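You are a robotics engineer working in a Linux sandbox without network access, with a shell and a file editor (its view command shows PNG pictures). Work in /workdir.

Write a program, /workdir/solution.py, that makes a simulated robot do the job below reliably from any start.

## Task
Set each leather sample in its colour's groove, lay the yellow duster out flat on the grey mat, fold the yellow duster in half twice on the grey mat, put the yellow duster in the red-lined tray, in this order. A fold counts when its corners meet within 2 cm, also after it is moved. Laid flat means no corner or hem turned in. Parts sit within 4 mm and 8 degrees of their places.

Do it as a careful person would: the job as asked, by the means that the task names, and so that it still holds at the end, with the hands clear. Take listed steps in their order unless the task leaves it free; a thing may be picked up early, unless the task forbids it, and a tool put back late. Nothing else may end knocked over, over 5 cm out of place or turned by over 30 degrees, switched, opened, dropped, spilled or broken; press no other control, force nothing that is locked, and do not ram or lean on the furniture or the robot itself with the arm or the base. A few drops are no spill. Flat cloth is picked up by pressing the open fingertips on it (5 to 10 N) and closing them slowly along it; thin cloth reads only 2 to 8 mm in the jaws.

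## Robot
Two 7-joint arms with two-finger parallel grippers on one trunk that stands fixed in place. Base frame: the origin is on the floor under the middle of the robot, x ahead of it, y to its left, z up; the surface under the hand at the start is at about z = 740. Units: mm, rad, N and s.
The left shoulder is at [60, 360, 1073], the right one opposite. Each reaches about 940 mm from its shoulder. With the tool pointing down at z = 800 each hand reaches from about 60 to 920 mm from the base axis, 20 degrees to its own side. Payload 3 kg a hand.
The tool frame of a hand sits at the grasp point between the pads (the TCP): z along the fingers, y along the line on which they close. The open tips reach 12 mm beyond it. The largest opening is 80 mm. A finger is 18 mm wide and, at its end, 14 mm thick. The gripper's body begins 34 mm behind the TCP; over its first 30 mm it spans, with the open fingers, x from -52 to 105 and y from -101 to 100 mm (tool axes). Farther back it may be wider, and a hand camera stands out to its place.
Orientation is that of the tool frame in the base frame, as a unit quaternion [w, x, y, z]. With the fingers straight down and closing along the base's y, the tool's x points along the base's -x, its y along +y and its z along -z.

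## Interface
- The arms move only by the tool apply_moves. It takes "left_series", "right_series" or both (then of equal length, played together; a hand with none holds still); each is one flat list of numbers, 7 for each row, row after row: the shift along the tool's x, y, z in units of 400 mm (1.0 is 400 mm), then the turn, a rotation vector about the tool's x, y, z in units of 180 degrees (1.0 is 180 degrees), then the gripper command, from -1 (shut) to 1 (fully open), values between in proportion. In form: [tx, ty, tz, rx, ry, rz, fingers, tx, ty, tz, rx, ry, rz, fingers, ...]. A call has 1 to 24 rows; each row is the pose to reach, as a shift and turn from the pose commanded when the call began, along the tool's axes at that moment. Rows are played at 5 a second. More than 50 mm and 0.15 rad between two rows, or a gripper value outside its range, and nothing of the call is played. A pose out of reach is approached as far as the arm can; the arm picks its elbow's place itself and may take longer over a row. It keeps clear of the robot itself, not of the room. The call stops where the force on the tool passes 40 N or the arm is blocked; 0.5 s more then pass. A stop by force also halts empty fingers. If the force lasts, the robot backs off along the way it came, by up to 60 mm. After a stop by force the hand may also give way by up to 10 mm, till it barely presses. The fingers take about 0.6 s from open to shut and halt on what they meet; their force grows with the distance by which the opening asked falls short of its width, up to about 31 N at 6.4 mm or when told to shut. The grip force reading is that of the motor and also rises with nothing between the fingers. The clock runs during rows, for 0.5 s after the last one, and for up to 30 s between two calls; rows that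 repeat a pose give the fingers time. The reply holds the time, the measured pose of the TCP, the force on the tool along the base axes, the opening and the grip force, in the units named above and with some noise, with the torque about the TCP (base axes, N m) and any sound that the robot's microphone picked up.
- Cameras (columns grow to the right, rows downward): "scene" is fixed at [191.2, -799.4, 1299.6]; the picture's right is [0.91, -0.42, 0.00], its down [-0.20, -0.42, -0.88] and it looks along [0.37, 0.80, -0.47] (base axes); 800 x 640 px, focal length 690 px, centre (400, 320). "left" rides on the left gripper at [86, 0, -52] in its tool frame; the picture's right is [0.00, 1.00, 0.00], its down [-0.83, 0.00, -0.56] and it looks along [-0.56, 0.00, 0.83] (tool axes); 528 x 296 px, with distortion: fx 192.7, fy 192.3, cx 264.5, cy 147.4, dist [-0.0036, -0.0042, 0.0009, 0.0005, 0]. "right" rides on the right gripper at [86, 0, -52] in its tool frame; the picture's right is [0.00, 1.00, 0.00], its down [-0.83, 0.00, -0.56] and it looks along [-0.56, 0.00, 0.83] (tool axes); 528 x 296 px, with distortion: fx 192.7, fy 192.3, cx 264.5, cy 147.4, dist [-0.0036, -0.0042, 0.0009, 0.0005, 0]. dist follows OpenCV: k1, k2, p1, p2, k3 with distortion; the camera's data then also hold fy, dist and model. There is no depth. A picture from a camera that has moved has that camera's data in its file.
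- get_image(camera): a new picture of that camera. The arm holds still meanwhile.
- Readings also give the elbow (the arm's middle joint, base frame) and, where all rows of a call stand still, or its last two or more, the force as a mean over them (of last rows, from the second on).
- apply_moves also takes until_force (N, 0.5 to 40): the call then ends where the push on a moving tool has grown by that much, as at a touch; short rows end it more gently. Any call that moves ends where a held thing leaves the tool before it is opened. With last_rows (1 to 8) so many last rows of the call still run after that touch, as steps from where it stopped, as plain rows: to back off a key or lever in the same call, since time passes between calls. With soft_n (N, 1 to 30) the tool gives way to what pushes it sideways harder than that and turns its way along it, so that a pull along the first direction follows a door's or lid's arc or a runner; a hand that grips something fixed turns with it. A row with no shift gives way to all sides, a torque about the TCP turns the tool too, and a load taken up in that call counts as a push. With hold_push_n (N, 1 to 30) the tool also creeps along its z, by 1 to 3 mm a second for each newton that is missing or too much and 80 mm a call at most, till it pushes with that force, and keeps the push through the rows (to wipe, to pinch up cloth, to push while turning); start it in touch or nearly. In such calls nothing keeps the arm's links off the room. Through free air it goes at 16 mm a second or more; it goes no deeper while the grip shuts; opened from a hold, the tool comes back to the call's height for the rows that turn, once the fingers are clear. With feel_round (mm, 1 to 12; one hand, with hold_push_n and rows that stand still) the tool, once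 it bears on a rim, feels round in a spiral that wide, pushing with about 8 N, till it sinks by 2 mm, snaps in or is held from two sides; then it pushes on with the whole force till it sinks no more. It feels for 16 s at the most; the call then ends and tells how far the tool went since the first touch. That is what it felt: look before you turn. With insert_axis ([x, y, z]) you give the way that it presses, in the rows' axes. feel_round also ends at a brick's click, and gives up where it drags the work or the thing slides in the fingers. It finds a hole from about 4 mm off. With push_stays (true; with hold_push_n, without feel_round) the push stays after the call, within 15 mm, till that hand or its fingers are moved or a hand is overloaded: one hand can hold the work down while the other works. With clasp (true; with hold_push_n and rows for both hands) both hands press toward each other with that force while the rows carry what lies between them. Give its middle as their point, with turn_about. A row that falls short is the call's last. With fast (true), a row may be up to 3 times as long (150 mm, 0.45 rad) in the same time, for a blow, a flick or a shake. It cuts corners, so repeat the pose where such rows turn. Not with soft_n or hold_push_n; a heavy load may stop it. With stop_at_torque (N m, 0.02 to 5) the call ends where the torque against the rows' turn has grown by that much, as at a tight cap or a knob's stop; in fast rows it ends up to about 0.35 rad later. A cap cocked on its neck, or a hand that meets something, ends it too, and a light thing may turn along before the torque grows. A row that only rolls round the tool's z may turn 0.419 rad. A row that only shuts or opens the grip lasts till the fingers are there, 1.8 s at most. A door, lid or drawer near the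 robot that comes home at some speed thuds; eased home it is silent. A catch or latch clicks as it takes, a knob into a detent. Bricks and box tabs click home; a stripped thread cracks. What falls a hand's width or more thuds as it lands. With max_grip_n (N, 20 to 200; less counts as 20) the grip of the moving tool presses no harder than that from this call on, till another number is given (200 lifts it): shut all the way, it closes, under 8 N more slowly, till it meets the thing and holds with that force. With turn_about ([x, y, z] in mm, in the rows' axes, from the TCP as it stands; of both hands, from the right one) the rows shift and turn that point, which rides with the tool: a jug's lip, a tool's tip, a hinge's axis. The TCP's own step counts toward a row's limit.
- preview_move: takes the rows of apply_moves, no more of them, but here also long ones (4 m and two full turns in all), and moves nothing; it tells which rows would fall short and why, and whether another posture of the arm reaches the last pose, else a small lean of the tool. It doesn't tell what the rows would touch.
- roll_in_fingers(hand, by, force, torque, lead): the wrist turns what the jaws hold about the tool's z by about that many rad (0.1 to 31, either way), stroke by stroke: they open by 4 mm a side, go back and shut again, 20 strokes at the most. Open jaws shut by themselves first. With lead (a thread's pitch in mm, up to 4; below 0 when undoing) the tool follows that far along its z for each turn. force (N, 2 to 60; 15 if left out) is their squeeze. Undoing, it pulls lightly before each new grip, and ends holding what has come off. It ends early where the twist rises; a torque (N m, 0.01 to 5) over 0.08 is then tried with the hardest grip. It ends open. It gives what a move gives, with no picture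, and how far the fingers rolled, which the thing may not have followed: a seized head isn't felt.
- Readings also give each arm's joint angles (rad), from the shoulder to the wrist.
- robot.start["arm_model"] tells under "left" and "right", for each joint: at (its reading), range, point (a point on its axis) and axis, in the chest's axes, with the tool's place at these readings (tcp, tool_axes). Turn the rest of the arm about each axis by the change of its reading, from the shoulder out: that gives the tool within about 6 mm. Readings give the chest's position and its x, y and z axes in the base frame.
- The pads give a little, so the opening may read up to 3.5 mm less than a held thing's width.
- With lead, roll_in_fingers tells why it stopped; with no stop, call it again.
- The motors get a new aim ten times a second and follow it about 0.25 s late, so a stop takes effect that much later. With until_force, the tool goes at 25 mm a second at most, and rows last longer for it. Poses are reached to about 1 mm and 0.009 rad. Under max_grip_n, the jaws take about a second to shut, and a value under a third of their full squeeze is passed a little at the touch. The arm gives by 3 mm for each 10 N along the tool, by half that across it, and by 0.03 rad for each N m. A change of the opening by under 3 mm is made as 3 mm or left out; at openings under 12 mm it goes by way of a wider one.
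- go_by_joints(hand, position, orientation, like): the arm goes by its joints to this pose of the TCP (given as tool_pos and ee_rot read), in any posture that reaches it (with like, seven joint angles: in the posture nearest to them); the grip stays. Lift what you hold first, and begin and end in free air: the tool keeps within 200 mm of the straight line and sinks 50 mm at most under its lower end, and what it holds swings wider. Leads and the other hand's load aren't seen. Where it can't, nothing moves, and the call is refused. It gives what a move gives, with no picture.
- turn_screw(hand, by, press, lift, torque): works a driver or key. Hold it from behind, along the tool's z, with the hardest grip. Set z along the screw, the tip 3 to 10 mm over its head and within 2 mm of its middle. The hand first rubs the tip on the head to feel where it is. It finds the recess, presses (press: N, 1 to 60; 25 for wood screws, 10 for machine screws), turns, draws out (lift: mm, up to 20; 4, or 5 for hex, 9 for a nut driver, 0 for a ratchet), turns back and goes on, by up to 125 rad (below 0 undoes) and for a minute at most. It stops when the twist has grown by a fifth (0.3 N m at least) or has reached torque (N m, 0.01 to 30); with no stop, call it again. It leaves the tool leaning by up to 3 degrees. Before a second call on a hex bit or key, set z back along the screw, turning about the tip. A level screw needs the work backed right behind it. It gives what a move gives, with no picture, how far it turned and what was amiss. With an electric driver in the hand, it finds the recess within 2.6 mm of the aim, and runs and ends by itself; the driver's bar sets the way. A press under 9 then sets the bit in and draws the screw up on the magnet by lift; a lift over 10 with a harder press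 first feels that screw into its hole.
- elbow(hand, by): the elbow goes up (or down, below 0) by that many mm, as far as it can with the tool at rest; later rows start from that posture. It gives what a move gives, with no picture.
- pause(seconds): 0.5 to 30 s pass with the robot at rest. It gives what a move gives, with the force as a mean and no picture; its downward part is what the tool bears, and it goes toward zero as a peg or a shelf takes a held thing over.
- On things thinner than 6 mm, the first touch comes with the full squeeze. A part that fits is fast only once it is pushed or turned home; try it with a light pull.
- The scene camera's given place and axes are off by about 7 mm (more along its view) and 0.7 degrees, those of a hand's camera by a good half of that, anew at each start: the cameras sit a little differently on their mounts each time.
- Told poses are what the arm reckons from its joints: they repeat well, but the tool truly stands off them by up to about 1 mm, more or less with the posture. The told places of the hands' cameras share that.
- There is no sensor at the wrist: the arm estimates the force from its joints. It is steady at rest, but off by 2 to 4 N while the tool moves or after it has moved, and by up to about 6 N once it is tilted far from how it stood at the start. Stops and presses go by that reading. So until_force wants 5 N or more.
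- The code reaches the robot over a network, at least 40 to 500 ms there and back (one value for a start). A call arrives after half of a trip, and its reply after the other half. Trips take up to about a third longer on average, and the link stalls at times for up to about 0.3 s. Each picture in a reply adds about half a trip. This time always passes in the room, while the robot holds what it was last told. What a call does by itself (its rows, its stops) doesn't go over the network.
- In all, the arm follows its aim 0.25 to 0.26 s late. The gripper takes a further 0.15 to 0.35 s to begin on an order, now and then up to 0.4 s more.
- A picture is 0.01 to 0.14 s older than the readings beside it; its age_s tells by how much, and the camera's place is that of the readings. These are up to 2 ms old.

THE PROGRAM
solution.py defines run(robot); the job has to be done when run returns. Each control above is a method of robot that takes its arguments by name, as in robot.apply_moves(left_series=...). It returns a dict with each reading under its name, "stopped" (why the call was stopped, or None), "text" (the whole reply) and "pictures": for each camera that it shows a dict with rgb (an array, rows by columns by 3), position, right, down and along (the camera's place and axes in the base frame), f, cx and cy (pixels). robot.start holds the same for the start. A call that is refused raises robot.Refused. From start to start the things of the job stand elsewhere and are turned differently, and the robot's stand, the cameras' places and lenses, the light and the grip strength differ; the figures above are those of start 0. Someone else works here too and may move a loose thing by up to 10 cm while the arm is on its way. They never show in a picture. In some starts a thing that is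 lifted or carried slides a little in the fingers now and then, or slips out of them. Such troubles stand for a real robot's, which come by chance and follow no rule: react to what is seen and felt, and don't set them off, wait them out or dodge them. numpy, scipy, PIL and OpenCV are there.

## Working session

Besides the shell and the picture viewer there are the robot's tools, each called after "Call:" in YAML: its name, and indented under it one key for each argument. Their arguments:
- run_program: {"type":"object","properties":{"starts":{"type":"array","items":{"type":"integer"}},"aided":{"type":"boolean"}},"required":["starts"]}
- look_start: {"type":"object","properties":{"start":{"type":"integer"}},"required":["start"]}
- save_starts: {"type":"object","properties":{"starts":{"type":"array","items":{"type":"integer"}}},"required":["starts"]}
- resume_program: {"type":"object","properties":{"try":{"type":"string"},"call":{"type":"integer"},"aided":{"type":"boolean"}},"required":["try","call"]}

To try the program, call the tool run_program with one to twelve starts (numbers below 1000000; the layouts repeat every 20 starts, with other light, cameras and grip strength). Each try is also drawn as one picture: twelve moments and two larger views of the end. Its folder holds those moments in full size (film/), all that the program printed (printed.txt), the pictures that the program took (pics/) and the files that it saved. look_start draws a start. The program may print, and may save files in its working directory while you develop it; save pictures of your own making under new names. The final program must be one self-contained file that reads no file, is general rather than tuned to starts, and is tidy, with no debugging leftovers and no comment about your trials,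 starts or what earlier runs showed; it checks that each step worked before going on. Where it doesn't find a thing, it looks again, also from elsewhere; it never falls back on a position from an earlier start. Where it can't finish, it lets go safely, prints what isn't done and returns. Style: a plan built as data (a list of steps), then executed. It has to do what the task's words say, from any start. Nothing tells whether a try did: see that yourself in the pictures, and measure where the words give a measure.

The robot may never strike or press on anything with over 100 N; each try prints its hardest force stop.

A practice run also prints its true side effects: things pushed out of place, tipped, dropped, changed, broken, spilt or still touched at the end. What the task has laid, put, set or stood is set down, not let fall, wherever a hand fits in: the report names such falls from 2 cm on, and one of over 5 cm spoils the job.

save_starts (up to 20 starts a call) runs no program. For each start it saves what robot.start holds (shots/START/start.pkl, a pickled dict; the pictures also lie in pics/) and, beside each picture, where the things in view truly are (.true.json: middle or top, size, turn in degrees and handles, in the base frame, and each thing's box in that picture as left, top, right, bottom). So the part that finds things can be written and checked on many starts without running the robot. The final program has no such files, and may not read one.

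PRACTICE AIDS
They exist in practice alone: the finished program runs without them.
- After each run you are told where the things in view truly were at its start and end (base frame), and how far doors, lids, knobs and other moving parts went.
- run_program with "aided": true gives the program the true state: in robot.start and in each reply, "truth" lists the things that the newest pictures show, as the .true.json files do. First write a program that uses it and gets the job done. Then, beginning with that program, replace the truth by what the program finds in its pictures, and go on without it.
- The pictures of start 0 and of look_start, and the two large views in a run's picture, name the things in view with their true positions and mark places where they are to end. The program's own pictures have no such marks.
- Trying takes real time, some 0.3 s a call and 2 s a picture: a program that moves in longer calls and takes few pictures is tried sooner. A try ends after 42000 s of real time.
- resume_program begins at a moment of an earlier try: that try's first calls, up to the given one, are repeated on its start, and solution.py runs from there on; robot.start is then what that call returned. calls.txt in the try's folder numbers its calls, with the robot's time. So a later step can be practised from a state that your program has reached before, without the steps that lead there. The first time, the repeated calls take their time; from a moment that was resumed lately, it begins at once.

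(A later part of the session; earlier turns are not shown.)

```bash
cd /workdir && sed -n 1050,1580p solution.py
```

```text
        hook = min(hooks, key=lambda hook: 10 * max(hook[0] + 7, 0) + abs(hook[1] - spine[:, 1].mean()))
        hook[0] = min(hook[0], -9)
        turn = (site.leaflet[2], -11, 0)
        start = at(placed(hook, site.leaflet), site.table + 4) - TIP * attitude(turn)[:, 2]
        site.travel(hand, To(start + (0, 0, 16), turn, 0), self.CARRY)
        arms.go(hand, To(start), step=3, until_force=6)
        arms.go(hand, To(arms.pos(hand) + at((pull + 2) * back, 0)), step=4, until_force=12)
        arms.go(hand, To(arms.pos(hand) - at(2 * back, -20)))
        return True

    def fetch(self, pose):
        """Moves a sample that can't be taken as its groove needs it to the mat. Returns where to look for it."""
        gap = self.site.clearance(*self.roomiest_grasp(pose, self.USUAL_LEAN)[:2])
        if gap < 2 and self.rake(pose, min(12 - gap, 28)):
            return pose
        grasps = [self.roomiest_grasp(pose, lean) for lean in range(self.MOST_LEAN + 1)]
        grasp = next((grasp for grasp in grasps if self.room(grasp) > 2), grasps[-1])
        if self.room(grasp) < -5:
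            raise Hitch("the hand has no room to take a sample")
        self.take(grasp)
        yaw = 30 if abs(wrap(grasp.turn[0] - self.hand_yaw(pose[2]))) < 90 else -60
        return np.r_[self.set_on_mat((yaw, grasp.turn[1], 0)), pose[2] + yaw - grasp.turn[0]]

    def draw_board_from(self, points):
        """Presses the fingertips on the board, and slides it clear of these points of its own frame."""
        site, arms, hand, board = self.site, self.arms, self.HAND, self.board
        gaps = np.abs(points).min(0) - BOARD_HALF_SIZE
        shift = placed((gaps - 6) * np.sign(points.mean(0)) * (gaps == gaps.max()), vec(0, 0, board.pose[2]))
        spot, turn, level = board.groove(3)[0], (45 + wrap(board.pose[2] + 45, 180), 0, 0), board.top + TIP
        site.travel(hand, To(at(spot, level + 16), turn, 36), self.CARRY)
        felt = arms.touch(hand, spot, turn, level - 4, level + 10) - (0, 0, 1)
        arms.go(hand, To(felt), To(felt + at(shift, 0)), To(felt + at(shift, 5)), To(felt + at(shift, 20)), step=4)
        self.check_board()

    def next_sample(self):
        """The pose of a loose sample that the upright hand can take, and its groove's number."""
        if not self.loose:
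            self.find_samples()
        self.loose.sort(key=lambda pose: (min(self.room(self.grasp(pose)), 15), -length((pose - self.board.pose)[:2])))
        pose = self.loose.pop()
        for _ in range(8):
            pose, number = self.close_look(pose)
            # Where something blocks the fingers at a sample's middle, it is taken out by an end.
            along = (0, 0, 42, -42, 24, -24)[self.misses % 6]
            fingers = local(placed([(x, y) for x in (-22, 0, 22) for y in (-9, 9)], pose), self.board.pose)
            if square_distance(fingers, BOARD_HALF_SIZE).min() < 1:
                self.draw_board_from(fingers)
            elif along or self.room(self.grasp(pose)) < 6:
                pose = self.fetch(np.r_[placed(arc_points(along), pose), pose[2] - math.degrees(along / ARC_RADIUS)])
            else:
                return pose, number
        raise Hitch("a sample can't be brought into the open")

    # ---- picking up

    def grasp(self, pose):
        height = ground_under(pose, self.site) + self.BITE + TIP
        return To(at(pose, height), (self.hand_yaw(pose[2]), 0, 0), self.OPENING)

    def roomiest_grasp(self, pose, lean):
        """The better of the two grasps of a sample with the hand leaning away from the leaflet or the shoulder."""
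        site, grasps, outward = self.site, [], pose[:2] - SHOULDERS[self.HAND][:2]
        away = unit(outward) if length(outward) < 330 else -heading(0 if site.leaflet is None else site.leaflet[2])
        shoulder = at(pose, ground_under(pose, site) + 0.75 * SAMPLE_HEIGHT)
        for offset in (90, -90):
            turn = leaning((yaw_facing(self.HAND, heading(pose[2] + offset)), 0, 0), away, lean)
            axes = attitude(turn)
            tips = shoulder + np.array([(x, y, 0) for x in (-9, 9) for y in (-18, 18)]) @ axes.T
            ground = site.table + MAT_THICKNESS * (on_mat(tips, site.mat) < 2)
            depth = min(np.min(tips[:, 2] - ground) - 0.4, 0.75 * SAMPLE_HEIGHT - self.BITE)
            grasps.append(To(shoulder + (depth - TIP) * axes[:, 2], turn, 13))
        return max(grasps, key=lambda grasp: min(self.room(grasp), 20) - abs(grasp.turn[0] - 45) / 100)

    def take(self, grasp):
        """Lowers the open fingers to the grasp, or as far as they go, shuts them and lifts what they hold."""
        site, arms, hand = self.site, self.arms, self.HAND
        above = grasp.pos - 14 * attitude(grasp.turn)[:, 2]
        site.travel(hand, grasp._replace(pos=above), self.CARRY)
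        arms.go(hand, grasp, step=4, until_force=7)
        short = arms.pos(hand)[2] - grasp.pos[2]
        self.sure = False
        arms.go(hand, To(grip=4), To(grip=0))
        if not 1.5 < arms.width(hand) < 12:
            self.misses, self.loose = self.misses + 1, []
            raise Hitch("the fingers did not close on the sample")
        self.misses = 0
        lifted = at(above, site.table + self.CARRY)
        arms.go(hand, To(above), To(lifted), To(site.clear_of_leaflet(lifted)), step=20)
        return short

    def pick(self, pose):
        """Takes a sample by its middle, and measures how it sits in the fingers."""
        site, arms, hand = self.site, self.arms, self.HAND
        grasp = self.grasp(pose)
        drop = TIP + self.BITE + self.take(grasp)
        frame = np.r_[arms.pos(hand)[:2], arms.turn(hand)[0]]

        def posed(change):
            yaw = frame[2] + wrap(pose[2] - grasp.turn[0]) + math.degrees(change[0] / ARC_RADIUS)
            grip = frame[:2] + change[1] * leftward(heading(frame[2]))
            return np.r_[grip - placed(arc_points(change[0]), vec(0, 0, yaw)), yaw]

        seen = fit_outline(arms.look(hand), site, arms.pos(hand)[2] - drop, posed, 2)
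        held = seen.pose if seen and seen.quality > 0.6 else posed(np.zeros(2))
        # A shift of a millimetre or two may as well be the picture's error; a larger one is a slip.
        held -= (held - posed(np.zeros(2))) * np.clip((4 - length((held - frame)[:2])) / 4, 0, 0.45)
        hold = Hold(np.r_[local(held, frame), held[2] - frame[2]], drop)
        return hold

    def take_off_board(self, pose):
        """Moves a sample that lies badly on the board to the mat, where it can be taken properly."""
        turn = (45 + wrap(pose[2] + 45, 180), 0, 0)
        self.take(To(at(pose, self.board.top + TIP + 1.5), turn, 14))
        self.loose.append(np.r_[self.set_on_mat(turn), pose[2]])

    # ---- setting down

    def over_groove(self, number, hold, height, aside=0.0):
        """The hand's pose that has the held sample's underside at that height over the top of its groove."""
        groove, top = self.board.groove(number)
        yaw = yaw_facing(self.HAND, heading(groove[2] - hold.pose[2]))
        spot = placed(vec(aside, 0), groove) - placed(hold.pose[:2], vec(0, 0, yaw))
        return To(at(spot, top + height + hold.drop), (yaw, 0, 0))

    def aim(self, number, hold):
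        """Holds the sample beside its groove and measures the board from there; False if the board has moved."""
        view = self.look_from(self.over_groove(number, hold, 14, aside=11))
        rough = spot_board(view, self.site.table, self.board.pose)
        board = rough and np.array_equal(rough.pose, self.board.pose) and fit_board(view, self.board, self.empty, 1.0)
        self.board = board or self.board
        return bool(board)

    def insert(self, number, hold):
        arms, hand = self.arms, self.HAND
        if not self.aim(number, hold):
            self.find_board()
            self.aim(number, hold)
        home = self.over_groove(number, hold, TIP + 1.2 - hold.drop)
        arms.go(hand, self.over_groove(number, hold, 8), self.over_groove(number, hold, 3))
        arms.go(hand, home, step=2, until_force=5)
        if arms.pos(hand)[2] > home.pos[2] + 2.2 or arms.width(hand) < 1.5:
            raise Hitch("the sample did not go into its groove")
        self.release()
        self.filled.add(number)

    def release(self):
        here = self.arms.pos(self.HAND)
        self.arms.go(self.HAND, To(here + (0, 0, 0.5), grip=12), To(here + (0, 0, 20)))

    def set_on_mat(self, turn):
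        """Sets the held sample on a free spot of the mat, and returns that spot."""
        site, arms, hand = self.site, self.arms, self.HAND
        spots = [site.point(x, y) for x in (60, 0, 120) for y in (-60, 0, 60)]
        others = self.loose + [self.board.pose]
        spot = max(spots, key=lambda spot: min(min(length(spot[:2] - other[:2]) for other in others), 170))
        site.travel(hand, To(spot + (0, 0, TIP + 16), turn), self.CARRY)
        arms.go(hand, To(spot + (0, 0, TIP + 2)), step=2, until_force=5)
        self.release()
        return spot[:2]

    def let_go(self):
        """Sets down on the mat whatever the hand holds, and leaves the hand open in free air."""
        site, arms, hand = self.site, self.arms, self.HAND
        if arms.grip[hand] < 8 and 1.5 < arms.width(hand) < 14:
            self.set_on_mat((arms.turn(hand)[0], 0, 0))
            self.loose = []
        here = arms.pos(hand)
        arms.go(hand, To(at(here, max(here[2], site.table + self.CARRY)), grip=self.OPENING))

    def press_home(self, number):
        """Presses on both ends of a sample in its groove. Returns how far it then stands over its proper depth."""
        site, arms, hand = self.site, self.arms, self.HAND
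        groove, top = self.board.groove(number)
        spot, turn = placed(vec(4.5, 0), groove), (45 + wrap(groove[2] - 45, 180), 0, 0)
        level = top + SAMPLE_HEIGHT - GROOVE_DEPTH + TIP
        site.travel(hand, To(at(spot, level + 10), turn, 50), BOARD_HEIGHT + 28)
        for _ in range(2):
            felt = arms.touch(hand, spot, turn, level - 4, level + 8)
            if felt[2] - level < self.DEPTH_PLAY:
                break
            shifts = placed([(0, 2), (0, -2), (1.5, 0), (-1.5, 0), (0, 0)], vec(0, 0, groove[2]))
            arms.go(hand, *(To(felt + at(shift, -1)) for shift in shifts), To(at(spot, level + 10)), step=2)
            self.sure = False
        arms.go(hand, To(at(spot, level + 12)))
        return felt[2] - level

    def set_next(self):
        """Sets one more sample in its groove, and checks it by touch and by sight."""
        if not self.sure:
            self.check_board()
        if self.stray is not None:
            self.take_off_board(self.stray)
        elif self.empty and self.filled == self.pressed:
            pose, number = self.next_sample()
            self.filled.discard(number)
            self.pressed.discard(number)
            self.insert(number, self.pick(pose))
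        for number in self.filled - self.pressed:
            excess = self.press_home(number)
            if excess < self.DEPTH_PLAY:
                self.pressed.add(number)
            else:
                self.take_off_board(self.board.groove(number)[0])
            if abs(excess) > self.DEPTH_PLAY:
                self.filled.discard(number)
        self.check_board()

    # ---- making room for the duster

    def slide_board(self, direction, distance):
        """Pushes the board with the shut fingertips; the direction is a bearing in the mat's frame."""
        site, arms, hand, pose = self.site, self.arms, self.HAND, self.board.pose
        onward, turn = heading(site.mat[2] + direction), (site.mat[2] - direction, 0, 0)
        fingers = placed([(x, y) for x in (-9, 9) for y in (-14, 0, 14)], np.r_[pose[:2], turn[0]])
        reach = next(reach for reach in range(200)
                     if square_distance(local(fingers - reach * onward, pose), BOARD_HALF_SIZE).min() > 0)
        start = at(pose[:2] - (reach + 10) * onward, site.contact[hand] + 4)
        site.travel(hand, To(start + (0, 0, 20), turn, 0), self.CARRY + 20)
        if arms.touch(hand, start, turn, start[2], start[2] + 14)[2] > start[2] + 4:
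            raise Hitch("the fingers find no room beside the board")
        arms.go(hand, To(start + at((10 + distance) * onward, 0)), step=4, until_force=15)
        arms.go(hand, To(arms.pos(hand) - at(10 * onward, 0)), To(site.raised(hand)))

    def intrusion(self):
        """How far the board reaches into the part of the mat that the duster needs."""
        return self.site.extent(self.board.pose, BOARD_HALF_SIZE)[1] + 138

    def has_made_room(self):
        return self.slid > 0 or self.intrusion() < 8

    def make_room(self):
        distance = min(self.intrusion(), 34)
        self.slide_board(-90, distance)
        self.slid = distance
        self.check_board()

    def is_back(self):
        return self.slid == 0

    def slide_back(self):
        self.site.stand_back(["left"])
        self.find_board()
        self.slide_board(90, self.slid)
        self.slid = 0


# ---------------------------------------------------------------- seeing: duster and tray

DUSTER_SIDE = 298.0
TRAY_HALF_SIZE, TRAY_WALL, TRAY_FLOOR = 100.0, 6.0, 4.0

Stack = namedtuple("Stack", "tip setbacks")     # the outermost corner of layers; how far the top one ends short of it


class Corner(namedtuple("Corner", "tip hems runs blunt")):
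    """A corner of an outline: the ways of its two edges, how far each runs straight, and how much its tip lacks."""

    @property
    def angle(self):
        return math.degrees(math.acos(np.clip(self.hems[0] @ self.hems[1], -1, 1)))

    @property
    def flaw(self):
        """How much, roughly in mm, it differs from a square corner that lies flat."""
        return self.blunt + max(abs(self.angle - 90) - 5, 0) / 2

    def edge_toward(self, point):
        """Which of the two edges leads toward the point."""
        return int(np.argmax(np.array(self.hems) @ (point[:2] - self.tip)))

    def inward(self, edge):
        """The direction from that edge into the cloth."""
        return leftward(self.hems[edge]) * (1 if edge == 0 else -1)


class Hem(namedtuple("Hem", "ends along outward")):
    """A side of the sheet: the corner for each hand, the way from the right one to the left one, and the way out."""

    @property
    def middle(self):
        return (self.ends["left"].tip + self.ends["right"].tip) / 2

    @property
    def flaw(self):
        """How much, roughly in mm, it differs from a whole hem that lies flat."""
        left, right = self.ends["left"], self.ends["right"]
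        return left.flaw + right.flaw + max(DUSTER_SIDE - 6 - length(left.tip - right.tip), 0) / 1.5

    def turn(self, sign):
        """The turn of the left (sign 1) or right (-1) hand at which it faces the other along the hem."""
        return wrap(bearing(self.along) - 90) - sign * 90, 0, 0


class Outline:
    """The duster's silhouette from above, as points 2 mm apart, counter-clockwise."""

    SPACING = 2.0

    def __init__(self, border, whole, view, z):
        walked = np.r_[0, np.cumsum(np.linalg.norm(np.diff(border, axis=0, append=border[:1]), axis=1))]
        steps = np.arange(0, walked[-1], self.SPACING)
        self.points = np.stack([np.interp(steps, walked[:-1], border[:, i]) for i in (0, 1)], -1)
        self.whole, self.view, self.z = whole, view, z
        moments = cv2.moments(self.points.astype(np.float32))
        self.middle = vec(moments["m10"], moments["m01"]) / moments["m00"]
        self.cover = moments["m00"] / DUSTER_SIDE ** 2

    def farthest(self, direction):
        return self.points[np.argmax(self.points @ direction[:2])]

    def nearest(self, point):
        return self.points[np.argmin(np.linalg.norm(self.points - point[:2], axis=1))]

    def corner(self, near, reach=60.0):
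        """The corner at the outline's point nearest to near, from lines along the next reach mm on both sides."""
        index = np.argmin(np.linalg.norm(self.points - near[:2], axis=1))
        lines, runs = [], []
        for sense in (1, -1):
            ahead = np.roll(self.points, -index, axis=0)[::sense][:len(self.points) // 2]
            part = ahead[min(5, len(ahead) - 3):round(reach / self.SPACING)]
            way = np.linalg.svd(part - part.mean(0))[2][0]
            lines.append((part.mean(0), way * np.sign(way @ (part[-1] - part[0]))))
            runs.append(self.straight_run(ahead[3:]))
        (first, first_way), (second, second_way) = lines
        tip = self.points[index]
        if abs(first_way @ second_way) < 0.8:
            tip = first + first_way * ((second - first) @ leftward(second_way)) / (first_way @ leftward(second_way))
        return Corner(tip, (first_way, second_way), runs, np.linalg.norm(self.points - tip, axis=1).min())

    @staticmethod
    def straight_run(points):
        """How far the points follow a nearly straight line from the first."""
        run = 0.0
        for count in range(6, len(points), 3):
            chord = points[count] - points[0]
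            if np.abs((points[:count] - points[0]) @ leftward(unit(chord))).max() > 3 + length(chord) / 25:
                break
            run = length(chord)
        return run

    def box(self):
        """The pose, within 45 degrees of the base's axes, and the size of the tightest rectangle round the outline."""
        yaw = wrap(cv2.minAreaRect(self.points.astype(np.float32))[2], 90)
        own = local(self.points, vec(0, 0, yaw))
        return np.r_[placed((own.max(0) + own.min(0)) / 2, vec(0, 0, yaw)), yaw], np.ptp(own, axis=0)

    def box_corners(self):
        """The outline's corners by their place: {(x sign, y sign): Corner}."""
        yaw = self.box()[0][2]
        return {signs: self.corner(self.farthest(placed(signs, vec(0, 0, yaw))), 80)
                for signs in ((1, 1), (-1, 1), (-1, -1), (1, -1))}

    def hems(self):
        """The outline's sides by their place; at the left and right ones, that side's hand has the far corner."""
        corners, hems = self.box_corners(), {}
        for place, left, right in (("far", (1, 1), (1, -1)), ("near", (-1, 1), (-1, -1)),
                                   ("left", (1, 1), (-1, 1)), ("right", (-1, -1), (1, -1))):
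            way = corners[left].tip - corners[right].tip
            along = way / max(length(way), 1e-6)
            hems[place] = Hem({"left": corners[left], "right": corners[right]}, along,
                              leftward(along) * (-1 if place == "far" else 1))
        return hems

    def skew(self):
        """How far the far hem lies to the left of where it would in a rectangle."""
        far, near = (self.hems()[place] for place in ("far", "near"))
        return (far.middle - near.middle) @ unit(far.along + near.along)

    def dent(self):
        """How far the outline strays from the straight lines between its four corners."""
        tips = np.array([corner.tip for corner in self.box_corners().values()], np.float32)
        return max(abs(cv2.pointPolygonTest(tips, tuple(point), True)) for point in self.points[::3])

    def inner_edges(self):
        """The area (square mm) of dark lines inside the outline, as cast by a turned-in corner or a short layer."""
        plan = Plan(self.view, self.middle, 400, self.z, 1.0)
        light = np.log(plan.rgb.mean(-1) + 8)
        xx, xy, yy = (ndimage.gaussian_filter(light, 1.8, order=order) for order in ((2, 0), (1, 1), (0, 2)))
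        hollow = (xx + yy) / 2 + np.hypot((xx - yy) / 2, xy)
        cells = np.round(self.points - plan.origin)[:, ::-1].astype(np.int32)
        depth = ndimage.distance_transform_edt(cv2.fillPoly(np.zeros(light.shape, np.uint8), [cells], 1))
        return int(np.sum((hollow > 0.0062) & (depth > 14)))

    def stack(self, rough, ways):
        """The layers at a corner that lies roughly there, with the two ways into the cloth along its edges."""
        near = self.points[np.linalg.norm(self.points - self.nearest(rough), axis=1) < 50]
        tip, steps, setbacks = (near @ ways.T).min(0) @ ways, np.arange(-6, 45, 0.5), []
        for inward, along in (ways, ways[::-1]):
            grid = at(tip, self.z) + steps[:, None, None] * at(along, 0) + steps[:, None] * at(inward, 0)
            rgb = self.view.colours(self.view.project(grid))
            # The top layer's edge is where the shadow on the layers beneath it ends.
            rise = ndimage.gaussian_filter(np.log(rgb[..., :2].mean(-1) + 8), (3, 2), order=(0, 1))
            edges = (rise > 0.009) & (rise == ndimage.maximum_filter1d(rise, 9))
            edges &= ndimage.distance_transform_edt(is_yellow(rgb)) > 10
            setbacks.append(np.median((edges * steps).max(1)[(steps > 8) & (steps < 34)]))
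        return Stack(tip, np.array(setbacks))


def is_yellow(rgb):
    _, red, yellow = np.moveaxis(tones(rgb), -1, 0)
    return (red > -0.15) & (yellow - 1.5 * np.maximum(red, 0.1) > 0.36)


def hanging_length(view, top):
    """How far the duster hangs down from the point, as seen from the side."""
    drops, sideways = np.arange(150, 400, 2), at(leftward(unit((top - view.eye)[:2])), 0)
    pixels = view.project(top + np.arange(-80, 81, 2)[:, None] * sideways - drops[:, None, None] * vec(0, 0, 1))
    return drops[(view.shows(pixels) & is_yellow(view.colours(pixels))).sum(1) > 1].max(initial=200)


def trace_duster(view, z):
    """The outline of the duster in a view, taken at the level z, or None."""
    plan = Plan(view, view.eye, 1200, z, 1.5)
    yellow = plan.seen & is_yellow(plan.rgb)
    labels, count = ndimage.label(ndimage.binary_opening(yellow, iterations=2))
    sizes = np.bincount(labels.ravel())[1:] * plan.scale ** 2
    if count == 0 or sizes.max() < 3000:
        return None
    cloth = ndimage.binary_fill_holes(labels == 1 + np.argmax(sizes))
    cloth = ndimage.binary_dilation(cloth, iterations=4, mask=yellow)
    # On the dark mat the true edge lies where the colour is half way, which is farther in.
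    shine = plan.rgb[..., :2].mean(-1) - plan.rgb[..., 2]
    cloth &= (shine > 0.5 * ndimage.maximum_filter(shine, 7)) | ndimage.binary_erosion(cloth, iterations=3)
    border = max(cv2.findContours(cloth.astype(np.uint8), cv2.RETR_EXTERNAL, cv2.CHAIN_APPROX_NONE)[0], key=len)
    border = ndimage.gaussian_filter1d(plan.point(border[:, 0, ::-1]), 1.0, axis=0, mode="wrap")
    return Outline(border, plan.seen[ndimage.binary_dilation(cloth, iterations=3)].all(), view, z)


def spot_left_edge(view, corner, inset, z):
    """The point of the cloth's left edge that lies inset short of its far corner, which had the pose corner before."""
    plan = Plan(view, corner, 180, z, 1.0)
    cloth = local(plan.xy[ndimage.binary_erosion(plan.seen & is_yellow(plan.rgb), iterations=2)], corner)
    cloth = cloth[cloth.max(1) < 20]
    if not len(cloth) or cloth.sum(1).max() < -75:
        raise Hitch("the duster's corner is not where it lay")
    x = cloth[np.argmax(cloth.sum(1)), 0] + 1 - inset
    y = cloth[np.abs(cloth[:, 0] - x) < 10, 1].max(initial=-12)
    return placed(vec(max(x, -3 * inset), y), corner)


def spot_tray(view, table):
    """The pose of the tray with the red lining, or None."""
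    plan = Plan(view, view.eye, 1200, table + TRAY_FLOOR, 2.5)
    light, red, yellow = np.moveaxis(tones(plan.rgb), -1, 0)
    lining = plan.seen & (red > 0.38) & (yellow < red - 0.05) & (light < view.white() - 0.7)

    def shape(points):
        distance = square_distance(points, TRAY_HALF_SIZE - TRAY_WALL)
        return share((distance < 0) & (distance > -20)) - share((distance > 0) & (distance < 12))

    pose, score = plan.peak(*plan.match(lining, shape, 160, range(-45, 45, 2)))
    return pose if score > 0.4 else None


# ---------------------------------------------------------------- the duster: grips and strokes

HANDS = (("left", 1), ("right", -1))


class ClothHands:
    """The ways in which the hands look at, take, lay down and smooth the duster."""

    DEPTH = 36.0            # how far from its edge a scoop holds the cloth
    SEARCH_SPOTS = ((150, 280), (0, 0), (-60, 280), (100, -200), (220, 420))

    def __init__(self, site):
        self.site, self.arms = site, site.arms
        self.spot = None        # where the duster is thought to be
        self.outline = None     # as last seen; None once the duster has been handled
        self.hitches = 0        # since the duster was last laid out

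    def holds(self, side):
        return self.arms.grip[side] < 8 and self.arms.width(side) > 0.7

    def look_down(self, spot, distance, side="left"):
        """A view of the spot from as nearly straight above as the arm reaches."""
        site = self.site
        poses = [vantage(at(spot, site.table), distance, site.mat[2], pitch, 44) for pitch in range(23, -18, -5)]
        site.travel(side, next((pose for pose in poses if within_reach(side, pose)), poses[-1]), 90)
        return self.arms.look(side)

    def survey(self, distance=430):
        """The duster's whole outline, seen from above with the hands out of the way."""
        site = self.site
        site.stand_back(["right"])
        for spot in [self.spot] * (self.spot is not None) + [site.point(*spot) for spot in self.SEARCH_SPOTS]:
            for _ in range(3):
                outline = trace_duster(self.look_down(spot, distance), site.table + 4)
                if outline is None:
                    break
                centred = length(outline.middle - spot[:2]) < distance / 5
                spot = outline.middle
                if outline.whole and centred:
                    self.spot = spot
                    return outline
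                distance += 0 if outline.whole or not centred else 70
        raise Hitch("the yellow duster is not found")

    def glance(self, side, spot):
        """The outline as far as this hand sees it while the other one holds on to the duster."""
        outline = trace_duster(self.look_down(spot, 400, side), self.site.table + 4)
        if outline is None or not any(map(self.holds, SIDES)):
            raise Hitch("the duster is not where it was laid")
        return outline

    @staticmethod
    def footprint(spot, turn, opening):
        """Two rows of points along the way that the fingertips sweep, from the back of one to the back of the other."""
        across = np.r_[-opening / 2 - 14, np.linspace(-opening / 2, opening / 2, 7), opening / 2 + 14]
        return placed([[(x, y) for y in across] for x in (-9, 9)], np.r_[spot[:2], turn[0]])

    def room(self, points):
        """How far the points stay from the tray's walls and the board."""
        site = self.site
        walls = np.abs(square_distance(local(points, site.tray), TRAY_HALF_SIZE - TRAY_WALL / 2)) - TRAY_WALL / 2
        return min(walls.min(), square_distance(local(points, site.board), BOARD_HALF_SIZE).min())

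    def fingers_fit(self, spot, turn, opening):
        """Whether fingertips set down round the spot can shut without meeting the tray, the board or the mat's edge."""
        tips = self.footprint(spot, turn, opening)
        beyond_mat = on_mat(tips, self.site.mat).min(0)
        return self.room(tips) > 4 and (opening < 15 or beyond_mat[1:-1].max() < -2 or beyond_mat.min() > 2)

    def first_fit(self, spots, turn, opening):
        return next((spot for spot in spots if self.fingers_fit(spot, turn, opening)), spots[0])

    def can_pinch(self, side, spot, turn, opening=44):
        return within_reach(side, tips_to(at(spot, self.site.table), turn)) and self.fingers_fit(spot, turn, opening)

    def press(self, side, spot, turn, opening, hover=50):
        """Sets the fingertips on the cloth at the spot. Returns the TCP's place at the touch."""
```

```bash
cd /workdir && sed -n 1580,2147p solution.py
```

```text
        """Sets the fingertips on the cloth at the spot. Returns the TCP's place at the touch."""
        site, arms = self.site, self.arms
        if not self.fingers_fit(spot, turn, opening):
            raise Hitch("the tray or the board is in the fingers' way")
        spot = spot[:2] - TIP * attitude(turn)[:2, 2]
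        level = site.contact[side] + 9 * math.sin(math.radians(abs(turn[1])))
        if square_distance(local(spot, site.tray), TRAY_HALF_SIZE) < 0:
            level += TRAY_FLOOR
        site.travel(side, To(at(spot, level + 12), turn, opening), hover + TIP)
        return arms.touch(side, spot, turn, level - 4, level + 8)

    def pinch(self, side, spot, turn, opening, drift, hover, lean=0.0):
        """Presses the fingertips on the cloth and shuts them slowly along it; drift steers where they meet.

        Once the cloth has buckled, the hand leans farther by that much, on to the fingertip that travels.
        """
        arms, start = self.arms, self.press(side, spot, turn, opening, hover) - (0, 0, 1)
        sweep = [(width, 0) for width in np.linspace(opening, 12, 1 + round((opening - 12) / 4))]
        clamp = [(0, rise) for rise in (1, 1.5, 2, 2, 2.5, 2.5, 3, 3)]

        def pose(width, rise, rub):
            shut = opening - max(width, 3)
            return To(start + at(drift * shut / 2, rise) + rub * attitude(turn)[:, 0],
                      leaning(turn, -drift, lean * np.clip((32 - width) / 16, 0, 1)), width)

        for stroke, rub in ((sweep, 0.6), (clamp, 0.3), ([(0, 6), (0, 8)], 0)):
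            with suppress(Hitch):
                arms.go(side, *(pose(*row, rub * (-1) ** i) for i, row in enumerate(stroke)))
        return self.holds(side) and arms.width(side) > 1.2

    def scoop(self, side, edge, turn, outward, lean, depth=DEPTH):
        """Takes all layers at a point of their edge: one fingertip pins them, and the other one pushes them up."""
        turn, opening = leaning(turn, outward, lean), depth + 8
        spot = self.first_fit([edge + (shift - depth / 2) * outward for shift in (4, 2, 0, -2)], turn, opening)
        return self.pinch(side, spot, turn, opening, -outward, 30, 3.0)

    def scoop_firmly(self, side, edge, turn, outward):
        """Scoops up an edge, anew if it is missed or jams crosswise in the jaws. Returns how deep it is held."""
        for depth, widest in ((self.DEPTH, 7), (self.DEPTH + 7, 7), (self.DEPTH + 3, 14)):
            if self.scoop(side, edge, turn, outward, 2.2, depth) and self.arms.width(side) < widest:
                return depth
            self.arms.go(side, To(grip=20), To(self.arms.pos(side) + at(10 * outward, 0), grip=40))
            self.press(side, edge - (depth + 12) * outward, leaning(turn, -outward, 1), 14, 38)
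            self.stretch([side], outward)
        raise Hitch("the fingers did not catch the layers")

    def stretch(self, sides, onward):
        """Opens the pressed fingertips so that one pins the layers while the other one smooths them onward."""
        arms = self.arms
        starts = {side: arms.pos(side) for side in sides}

        def fits(width):
            return all(self.room(self.footprint(start[:2] + (width / 2 - 7) * onward, arms.turn(side), width)) > 2
                       for side, start in starts.items())

        widths = [18, *takewhile(fits, range(22, 79, 4))]
        for stroke in ([(width, 0) for width in widths], [(widths[-1], 35)]):
            arms.move({side: [To(starts[side] + at((width / 2 - 7) * onward, rise), grip=width)
                              for width, rise in stroke] for side in sides}, 10)

    def drop_edge(self, sides, onward):
        """Lets go of a scooped edge, which points onward."""
        self.arms.move({side: [To(self.arms.pos(side) + at(shift * onward, rise), grip=width)
                               for shift, rise, width in ((6, -1, 14), (16, -1, 34), (15, 0, 34), (13, 32, 34))]
                        for side in sides}, 10)

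    def catch(self, side, spot, turn, inward, opening=44, drift=0.0, hover=50):
        """Pinches the cloth at the spot or, failing that, farther inward."""
        depth = 0
        while depth < 48:
            if not self.fingers_fit(spot + depth * inward, turn, opening):
                depth += 2
            elif self.pinch(side, spot + depth * inward, turn, opening, drift * (depth < 10) * inward, hover):
                return
            else:
                self.arms.go(side, To(grip=20))
                depth += 16
        raise Hitch("the fingers did not catch the cloth")

    @staticmethod
    def across(along, natural):
        """The turn at which the fingers shut across a direction; of the two ways round, the one nearer to natural."""
        return natural + wrap(bearing(along) - natural, 180), 0, 0

    def corner_grasp(self, corner, edge, natural):
        """The spot and the turn for taking a corner by one of its edges, with one fingertip beside the cloth."""
        along, turn = corner.hems[edge], self.across(corner.hems[edge], natural)
        spots = [corner.tip + inset * along + 12 * corner.inward(edge) for inset in (16, 21, 26, 31)]
        return self.first_fit(spots, turn, 44), turn

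    def take_corner(self, side, corner, edge, natural):
        self.catch(side, *self.corner_grasp(corner, edge, natural), corner.inward(edge), drift=0.75)

    def pair(self, frame, x, z, span, grip=None, pitch=0.0):
        """Both hands facing each other, span apart across the frame's x axis."""
        return {side: To(at(placed(vec(x, sign * span / 2), frame), self.site.table + z),
                         (frame[2] - sign * 90, pitch, 0), grip) for side, sign in HANDS}

    def both(self, *pairs, **options):
        return self.arms.move({side: [pair[side] for pair in pairs] for side in SIDES}, **options)

    def between_hands(self):
        """The frame of pair() that the hands stand in, and their span."""
        left, right = (self.arms.pos(side)[:2] for side in SIDES)
        return np.r_[(left + right) / 2, wrap(bearing(left - right) - 90)], length(left - right)

    def raise_and_carry(self, frame, x, z, span, pitch=0.0, rise_first=1.0):
        """Lifts what both hands hold and takes it to x of the frame; a share rise_first of the lift comes first."""
        low = self.arms.pos("left")[2] - self.site.table
        start = np.r_[self.between_hands()[0], low + rise_first * (z - low)]
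        goal = np.r_[placed(vec(x, 0), frame), frame[2], z]
        count = max(4, math.ceil(abs(goal[2] - start[2]) / 6))
        self.both(*(self.pair(between[:3], 0, between[3], span, None, pitch)
                    for between in np.linspace(start, goal, count + 1)), step=24)

    def wipe_off(self, frame, x, span, distance, z):
        """Opens the fingers and strokes on by the distance at the height z, which lays down the part that they held."""
        self.arms.move({side: [To(grip=20)] for side in SIDES})
        self.both(*(self.pair(frame, x + shift, height, span, grip) for shift, height, grip in (
            (4, z + 2, 40), (0.65 * distance, z, 60), (distance, z, 60), (distance, 60, 60))), step=10)

    def let_go(self):
        """Lowers whatever the hands hold to just over the table, opens them and raises them."""
        site, arms = self.site, self.arms
        self.outline = None
        self.hitches += 1
        holding = [side for side in SIDES if self.holds(side)]
        if holding:
            shift = site.point(0, 0) - np.mean([arms.pos(side) for side in holding], axis=0)
            shift *= min(arms.pos(side)[2] for side in holding) > site.table + 100
            arms.move({side: [To(at(arms.pos(side) + shift, arms.pos(side)[2])),
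                              To(at(arms.pos(side) + shift, site.table + 45))] for side in holding}, step=25)
        arms.move({side: [To(arms.pos(side) + (0, 0, 4), grip=30), To(grip=60), To(arms.pos(side) + (0, 0, 5)),
                          To(site.raised(side))] for side in SIDES}, step=25)


# ---------------------------------------------------------------- the duster: spreading, folding, putting away

class Folder(ClothHands):
    """Lays the duster out flat, folds it twice and puts it in the tray."""

    FAR_LIMIT = 165.0   # how far beyond the mat's middle a low hand may go
    NEAR_LIMIT = 315.0  # how near to the robot's middle low hands can face each other
    EASY_REACH = 570.0  # how far from the robot's middle one hand works best behind the other
    ASIDE = -20.0       # the pitch that keeps the wrists apart when the hands work close together
    PLAY = 14.5         # how far apart corners may seem from above; they may also curl up by a centimetre
    PAGE_TURN = ((0.02, 23), (0.07, 44), (0.15, 62), (0.27, 76), (0.4, 80), (0.52, 74), (0.9, 14), (1, 0))

    def __init__(self, site):
        super().__init__(site)
        self.openings = 0       # how often the duster has been opened up from a heap or a fold
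        self.layings = 0        # how often it has been laid down afresh since then
        self.folds = 0
        self.meeting = (-1, -1)  # the place, as in Outline.box_corners, where the folded duster's own corners meet
        self.beneath = None     # where the corners lie that the second fold has covered
        self.stacks = {}        # the corners of the present outline that have been looked at closely

    def seen(self):
        if self.outline is None:
            self.outline, self.stacks = self.survey(260 if self.folds else 430), {}
        return self.outline

    def handle(self):
        """The present outline, which is forgotten since the duster is about to be moved."""
        outline, self.outline = self.seen(), None
        return outline

    def find_tray(self):
        site = self.site
        site.stand_back(["right"])
        for spot in [site.tray] * (site.tray is not None) + [site.point(*spot) for spot in self.SEARCH_SPOTS[2::-1]]:
            for distance in (340, 260, 260):
                pose = spot_tray(self.look_down(spot, distance), site.table)
                if pose is None:
                    break
                if distance < 300 and length(pose[:2] - spot[:2]) < 25:
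                    site.tray = pose
                    return
                spot = pose
        raise Hitch("the red-lined tray is not found")

    def lane(self):
        """The frame along whose x axis the duster is laid: on the mat, and between the board and the tray."""
        site = self.site
        right = site.extent(site.board, BOARD_HALF_SIZE)[1] + 164
        left = min(site.extent(site.tray, TRAY_HALF_SIZE)[0] - 178, 28)
        y = np.clip(-0.1 * site.mat[1] - 5, right, left) if right < left else (right + left) / 2
        return np.r_[site.point(0, np.clip(y, -45, 34))[:2], site.mat[2]]

    # ---- from a heap to an open sheet

    def trail(self, heap, toward):
        """Lets the duster hang from a tip and lays it down in a line. Returns the way to its tail and its length."""
        site, arms = self.site, self.arms
        # A tip toward the given bearing is preferred; after hitches, other sides are tried.
        bias = 0.2 * heading(toward + (0, 0, 70, -70)[self.hitches % 4])
        offsets, depth = heap.points - heap.middle, 52 if self.openings else 30
        for tip in heap.points[np.argsort(-np.linalg.norm(offsets, axis=1) - offsets @ bias)]:
            inward = unit(heap.middle - tip)
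            spot, turn = tip + depth * inward, self.across(leftward(inward), -20)
            if self.can_pinch("left", spot, turn):
                break
        else:
            raise Hitch("the duster is out of reach")
        self.catch("left", spot, turn, inward, hover=90)
        here, start, end = arms.pos("left"), site.point(-70, -90, 390), site.point(140, 300, 30)
        start -= overreach("left", start, (0, 0, 0))
        yaw = bearing(start - end)
        arms.go("left", To(at(here + 0.2 * (start - here), site.table + 200)),
                To(at(here + 0.5 * (start - here), start[2]), (yaw, 0, 0)), To(start), step=30)
        arms.go("right", To(at(start - (0, 230, 0), site.table + 175), (90, -28, 0), 44))
        drop = hanging_length(arms.look("right"), arms.tips("left"))
        arms.go("left", To(at((start + end) / 2, site.table + 230)),
                To(at(end + 0.08 * (start - end), end[2] + 15), (yaw, self.ASIDE, 0)), To(end), step=30)
        self.spot = site.point(60, 130)
        return unit((start - end)[:2]), drop

    def open_up(self, toward):
        """Finds two corners of one hem by letting the duster hang, since its lowest point is always a corner."""
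        site, arms, lane = self.site, self.arms, self.lane()
        tailward, drop = self.trail(self.handle(), toward)
        self.openings, self.layings = self.openings + 1, 0
        rope = self.glance("right", site.point(0, 20))
        first = rope.corner(rope.farthest(tailward), 45)
        if length(first.tip - arms.pos("left")[:2]) < 215:
            raise Hitch("no corner has come free")
        self.take_corner("right", first, int(np.argmax(first.runs)), site.mat[2] + 70)
        self.hang_and_lay(lane, max(drop - 35, self.between_hands()[1]), 130, -13)
        here = arms.pos("left")
        arms.go("left", To(grip=20), To(grip=50), To(here + (0, 0, 1), grip=60), To(here + (0, 0, 70)),
                To(here + (-40, 110, 170)), step=25)

        sail = self.glance("left", placed(vec(0, 60), lane))
        held = arms.pos("right")[:2]
        second = sail.corner(sail.farthest(-heading(lane[2])), 50)
        if length(second.tip - held) < 200:
            raise Hitch("no second corner has come free")
        # Two corners may lie on each other here; with both fingertips on the cloth only the upper one is caught.
        edge = second.edge_toward(held)
        deeper = 18 * (second.angle > 115 or second.blunt > 12)
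        spot = second.tip + (26 + deeper) * second.hems[edge] + (38 + deeper) * second.inward(edge)
        arms.go("left", To(at(spot + 70 * unit(spot - held), site.table + 200), (bearing(held - spot), -6.5, 0)))
        arms.go("right", To(turn=(bearing(spot - held), self.ASIDE, 0)))
        self.catch("left", spot, (bearing(held - spot), -6.5, 0), second.inward(edge), 40)
        self.lay_out()

    def hang_and_lay(self, frame, widest, end, pitch):
        """Hangs the duster from both hands, pulls it taut and draws it down on to the mat, to x = end of the frame."""
        start = end - 320
        self.raise_and_carry(frame, start, 295, self.between_hands()[1], pitch, 0.4)
        taut = self.both(self.pair(frame, start, 295, widest, pitch=pitch), step=3, until_force=5.5)
        span = self.between_hands()[1] - 4 * taut
        self.both(self.pair(frame, start, 294, span, pitch=pitch), self.pair(frame, end - 40, 38, span, pitch=pitch),
                  self.pair(frame, end, 23, span, pitch=pitch), step=22)
        self.spot = placed(vec(end - 130, 0), frame)
        return span

    def lay_out(self):
        """Lays down the duster, held by the corners of a hem."""
< truncated lines 260-296 >
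...ocal(end.tip, self.site.mat)[0], length(end.tip - SHOULDERS[side][:2]) - 285)
                for side, end in hem.ends.items()]
        pull, middle = np.clip(min(room), 2, 45), local(hem.middle, lane)
        faults = {side: vec(local(end.tip, lane)[0] - middle[0], middle[1]) for side, end in hem.ends.items()}
        self.smooth(hem, {side: placed(vec(-pull, 0) - np.clip(faults[side], -pull / 3, pull / 3), vec(0, 0, lane[2]))
                          for side in SIDES})

    def square_up(self):
        """Smooths the far corners, and slides them along their hem till the sheet is square."""
        for _ in range(3):
            outline = self.handle()
            hem = outline.hems()["far"]
            shift = 4 * hem.outward - np.clip(outline.skew() + 3, -20, 20) * hem.along
            self.smooth(hem, dict.fromkeys(SIDES, shift))
            if abs(self.seen().skew() + 1) < 3 or not self.lies_flat():
                return

    def grasps(self, hem):
        """For each hand, the corner of the hem, the edge to take it by and the yaw to come near."""
        return {side: (hem.ends[side], hem.ends[side].edge_toward(hem.ends[side].tip - sign * hem.along),
                       hem.turn(sign)[0]) for side, sign in HANDS}

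    def lay_again(self, hem):
        """Takes the sheet up by the corners of a hem and lays it down afresh."""
        site = self.site
        self.handle()
        self.layings += 1
        self.arms.move({side: [To(site.clear_of_leaflet(at(hem.ends[side].tip, site.table + 90)), hem.turn(sign), 44)]
                        for side, sign in HANDS})
        for side, grasp in self.grasps(hem).items():
            self.take_corner(side, *grasp)
        self.lay_out()

    def unfold(self, hem):
        """Takes a duster that is folded once by its upper layer alone, and lays it out."""
        self.handle()
        self.layings = 0
        spots = {side: hem.ends[side].tip - 22 * sign * hem.along - 46 * hem.outward for side, sign in HANDS}
        self.arms.move({side: [To(at(spots[side], self.site.table + 90), hem.turn(sign), 44)] for side, sign in HANDS})
        for side, sign in HANDS:
            self.catch(side, spots[side], hem.turn(sign), -hem.outward)
        self.lay_out()

    def spread(self):
        """Brings the duster one stage nearer to lying flat."""
        folds, self.folds, self.beneath = self.folds, 0, None
        if self.site.tray is None:
            self.find_tray()
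        outline = self.seen()
        hems = outline.hems()
        # The far hem is the one that was held last: if that did not make the sheet flat, the near one is better.
        flaws = {place: hems[place].flaw + extra for place, extra in (("near", 0), ("far", 20))
                 if all(self.can_pinch(side, *self.corner_grasp(*grasp))
                        for side, grasp in self.grasps(hems[place]).items())}
        place = min(flaws, key=flaws.get, default=None)
        if folds == 1 and outline.cover > 0.42 and hems["near"].flaw < 40:
            self.unfold(hems["near"])
        elif outline.cover < 0.58 or place is None or flaws[place] > 70 or self.hitches > 1 or self.layings > 3:
            self.open_up(bearing(self.meeting) if folds == 2 else 200)
        else:
            self.lay_again(hems[place])
        outline = self.seen()
        near = outline.hems()["near"]
        if outline.cover > 0.88 and near.flaw < 30 and abs(local(outline.middle, self.lane())[1]) < 15:
            self.draw_straight()
            self.square_up()

    # ---- folding

    def stack(self, place):
        """The layers at a corner of the folded duster, from a close look."""
        outline = self.seen()
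        if place not in self.stacks:
            tip, yaw = outline.box_corners()[place].tip, outline.box()[0][2]
            ways = -np.array(place)[:, None] * [heading(yaw), heading(yaw + 90)]
            close = trace_duster(self.look_down(tip + 10 * ways.sum(0), 150), self.site.table + 7)
            if close is None:
                raise Hitch("the duster is not where it was seen")
            self.stacks[place] = close.stack(tip, ways)
        return self.stacks[place]

    def lies_folded(self, folds):
        """Whether the duster has been folded that often, and no layer or corner stands out from the others."""
        if self.folds != folds:
            return False
        outline = self.seen()
        excess = outline.box()[1] - DUSTER_SIDE * vec(0.5, 1 / folds)
        if excess.min() < -6 or outline.cover * 2 ** folds < 0.9 or outline.dent() > 14 or outline.inner_edges() > 150:
            return False
        for place in [self.meeting] + [(-1, 1)] * (folds == 1):
            stack = self.stack(place)
            overhang = 0 if self.beneath is None else self.beneath - stack.tip + 2
            # A top layer that ends short counts for more, since its corner also stays up on the others.
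            if length(np.maximum(np.maximum(1.3 * excess, overhang), 1.25 * stack.setbacks)) > self.PLAY:
                return False
        return True

    def is_folded(self, folds):
        return self.lies_folded(folds) and on_mat(self.seen().points, self.site.mat).max() < 25

    def is_put_away(self):
        return (self.lies_folded(2)
                and square_distance(local(self.seen().points, self.site.tray), TRAY_HALF_SIZE).max() < 5)

    def fold_first(self):
        """Lifts the sheet by the middles of its side hems, and draws it down doubled till the hems trail behind."""
        site, outline, lane = self.site, self.handle(), self.lane()
        corners = outline.box_corners()
        middles = {side: outline.nearest((corners[1, sign].tip + corners[-1, sign].tip) / 2) for side, sign in HANDS}
        along = unit(middles["left"] - middles["right"])
        turns = {side: (bearing(along) - 90 - sign * 90, 0, 0) for side, sign in HANDS}
        self.arms.move({side: [To(at(middles[side], site.table + 90), turns[side], 46)] for side in SIDES})
        # The far half will be the lower layer, which has the longer way round the crease.
        for side, sign in HANDS:
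            self.catch(side, middles[side] - 18 * sign * along + 5 * leftward(along), turns[side], -sign * along, 46)
        span, end = self.between_hands()[1] - 1, np.clip(self.EASY_REACH - lane[0], -40, 60)
        start = max(end - 260, self.NEAR_LIMIT - lane[0])
        self.raise_and_carry(lane, start, 175, span)
        landing = ((start, 170), (start + 55, 135), (start + 160, 40), (end, 23))
        self.both(*(self.pair(lane, x, z, span) for x, z in landing), step=15)
        self.wipe_off(lane, end, span, 38, 28)
        # A stroke just over the top layer drives any ruck out at the hems.
        stroke = ((end - 10, 50), (end - 30, 21), (end - 150, 20), (end - 150, 60))
        self.both(*(self.pair(lane, x, z, span - 4, 0) for x, z in stroke), step=12)
        self.spot, self.folds, self.meeting = placed(vec(end - 55, 0), lane), 1, (-1, -1)

    def fold_second(self):
        """Turns the strip's left half over like a page: one hand has both hems' corners, the other one the crease."""
        site, arms, beneath, outline = self.site, self.arms, self.stack(self.meeting).tip, self.handle()
        corners, yaw = outline.box_corners(), outline.box()[0][2]
        ahead, onward = heading(yaw), heading(yaw - 90)
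        places = {side: -sign if self.lane()[1] < 0 else sign for side, sign in HANDS}
        near, far = sorted(SIDES, key=places.get)
        edges = {side: corners[x, 1].tip - 19 * x * ahead for side, x in places.items()}
        turns = {side: (yaw - sign * 90 * (places[side] + 1), self.ASIDE, 0) for side, sign in HANDS}
        site.stand_back([far])
        depths = {near: self.scoop_firmly(near, edges[near], (yaw, 0, 0), -onward)}
        arms.go(near, tips_to(arms.tips(near), turns[near]))
        beside = site.clear_of_leaflet(at(edges[far] + 70 * ahead - 80 * places["left"] * onward, site.table + 130))
        with suppress(Short):
            arms.go(far, To(beside, turns[far], 44))
        arms.untwist(far, site.rest(far))
        arms.go(far, To(beside, turns[far], 44), To(at(edges[far] + 30 * ahead + 14 * onward, site.table + 90)))
        # The first scoop has drawn the other corner toward it.
        edges[far] = spot_left_edge(arms.look(far), np.r_[corners[1, 1].tip, yaw], 19, site.table + 4)
        arms.go(far, To(at(edges[far] + 4 * ahead + 14 * onward, site.table + 45)))
        depths[far] = self.scoop_firmly(far, edges[far], turns[far], -onward)
        starts = {side: arms.tips(side) for side in SIDES}
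        # The hem between the hands stays a little slack, or it would be pulled through the fingers.
        ends = {side: at(corners[x, -1].tip - (23 * x + 9) * ahead - (depths[side] - 3) * onward, site.table + 13)
                for side, x in places.items()}
        # The way down is flat, so that the crease comes to its place only at the very end.
        arms.move({side: [tips_to(starts[side] + share * (ends[side] - starts[side]) + (0, 0, rise), turns[side])
                          for share, rise in self.PAGE_TURN] for side in SIDES}, step=14)
        self.drop_edge(SIDES, onward)
        turns = {side: leaning(turns[side], -onward, 1) for side in SIDES}
        spots = {side: corners[x, -1].tip - 18 * x * ahead - (depths[side] + 27) * onward for side, x in places.items()}
        arms.move({side: [tips_to(at(spots[side], site.table + 45), turns[side], 14)] for side in SIDES})
        for side in SIDES:
            self.press(side, spots[side], turns[side], 14, 14)
        self.stretch(SIDES, onward)
        arms.move({side: [To(arms.pos(side) + at(30 * x * ahead - 80 * onward, 110))] for side, x in places.items()})
        self.spot, self.folds, self.beneath = outline.middle + 75 * onward, 2, beneath
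        self.unflap()
        self.pat()

    def unflap(self):
        """Strokes a turned-back flap of the folded duster's top layer to where the corners meet."""
        if self.seen().inner_edges() < 350:
            return
        outline = self.handle()
        tip = outline.box_corners()[self.meeting].tip
        inward = unit(outline.middle - tip)
        turn = self.across(leftward(inward), 0)
        for depth in (175, 130, 85):
            if self.room(self.footprint(tip + (depth - 32) * inward, turn, 78)) > 4:
                self.press("left", tip + depth * inward, leaning(turn, inward, 1), 14, 38)
                self.stretch(["left"], -inward)

    def pat(self):
        """Presses the folded duster's corners together."""
        outline = self.handle()
        tip = outline.box_corners()[self.meeting].tip
        inward = unit(outline.middle - tip)
        turn = self.across(leftward(inward), 0)
        if self.fingers_fit(tip + 22 * inward, turn, 0):
            self.press("left", tip + 22 * inward, turn, 0, 38)
            self.arms.wait(3)

    def put_away(self):
        """Draws the folded duster over the tray's rim by the corner where its creases meet, which ties all layers."""
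        site, arms = self.site, self.arms
        self.outline = None
        self.find_tray()
        outline = self.handle()
        outward = -unit(placed(self.meeting, vec(0, 0, outline.box()[0][2])))
        if not self.scoop("left", outline.farthest(outward), (bearing(outward) - 90, 0, 0), outward, 3.0, 42):
            raise Hitch("the fingers did not catch the folded duster")
        # The duster trails like a cart, so the hand swings wide to bring it in along the tray's diagonal.
        # It turns no sooner than the duster does, since a twist pleats the layers and shifts them.
        way = ((195, -200, 35, -45, 0), (190, -115, 60, -25, 0), (125, -35, 75, 5, 0), (40, 15, 70, 30, 5),
               (-55, 57, 28, 45, 10))
        self.spot, self.meeting, self.beneath = site.tray[:2], (1, -1), None
        arms.go("left", *(To(at(placed(vec(x, y), site.tray), site.table + z), (site.tray[2] + yaw, pitch, 0))
                          for x, y, z, yaw, pitch in way), step=12)
        arms.go("left", *(To(arms.pos("left") + at(shift * heading(site.tray[2] + 135), rise), grip=18)
                          for shift, rise in ((4, -1), (10, -1), (10, 40))), step=10)
        self.pat()


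# ---------------------------------------------------------------- the plan

# A step's act is repeated, at most so many attempts, till its done holds; let_go frees the hands after a hitch.
# A step that builds on the one before it goes back to that one if its result has been lost.
Step = namedtuple("Step", "goal done act let_go attempts builds_on", defaults=(False,))


def build_plan(site, sorter, folder):
    samples = len(GROOVE_APEXES)
    return [
        Step("find the grey mat", site.has_bearings, site.get_bearings, site.stand_back, 4),
        *(Step(f"set leather sample {count} of {samples} in its groove",
               partial(sorter.seated, count), sorter.set_next, sorter.let_go, 10) for count in range(1, samples + 1)),
        Step("make room on the mat", sorter.has_made_room, sorter.make_room, sorter.let_go, 3),
        Step("lay the duster out flat on the mat", folder.is_flat, folder.spread, folder.let_go, 160),
        Step("fold the duster in half", partial(folder.is_folded, 1), folder.fold_first, folder.let_go, 60, True),
        Step("fold it in half again", partial(folder.is_folded, 2), folder.fold_second, folder.let_go, 28, True),
        Step("put the duster in the red-lined tray", folder.is_put_away, folder.put_away, folder.let_go, 15, True),
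        Step("slide the board back to its place", sorter.is_back, sorter.slide_back, sorter.let_go, 3),
        Step("see that the samples still sit in their grooves", sorter.still_seated, sorter.set_next, sorter.let_go, 4),
    ]


def persist(action):
    """Carries out a move to safety, and takes it up again if it is stopped."""
    for _ in range(3):
        try:
            return action()
        except Hitch as hitch:
            print(f"While letting go: {hitch}")


def execute(plan):
    """Works through the plan, and returns the steps that are not done."""
    left, index = [step.attempts for step in plan], 0
    while index < len(plan):
        step = plan[index]
        try:
            if step.done():
                index += 1
                continue
            if left[index] and step.builds_on and not plan[index - 1].done():
                index -= 1
                continue
            if left[index]:
                step.act()
        except Hitch as hitch:
            print(f"Could not {step.goal} yet: {hitch}")
            persist(step.let_go)
        if not left[index]:
            break
        left[index] -= 1
    return plan[index:]


def run(robot):
    site = Site(robot)
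    undone = execute(build_plan(site, Sorter(site), Folder(site)))
    persist(site.stand_back)
    for step in undone:
        print(f"Not done: {step.goal}")
    if not undone:
        print("The job is done.")
```

```bash
cd /workdir/src && grep -n "hold = Hold" -A3 samples.py
```

```text
275:        hold = Hold(np.r_[local(held, frame), held[2] - frame[2]], drop)
276-        print('hold', hold.pose.round(1), '%.1f' % drop, seen and round(seen.quality, 2), end=' ')  #DBG
277-        return hold
278-
```

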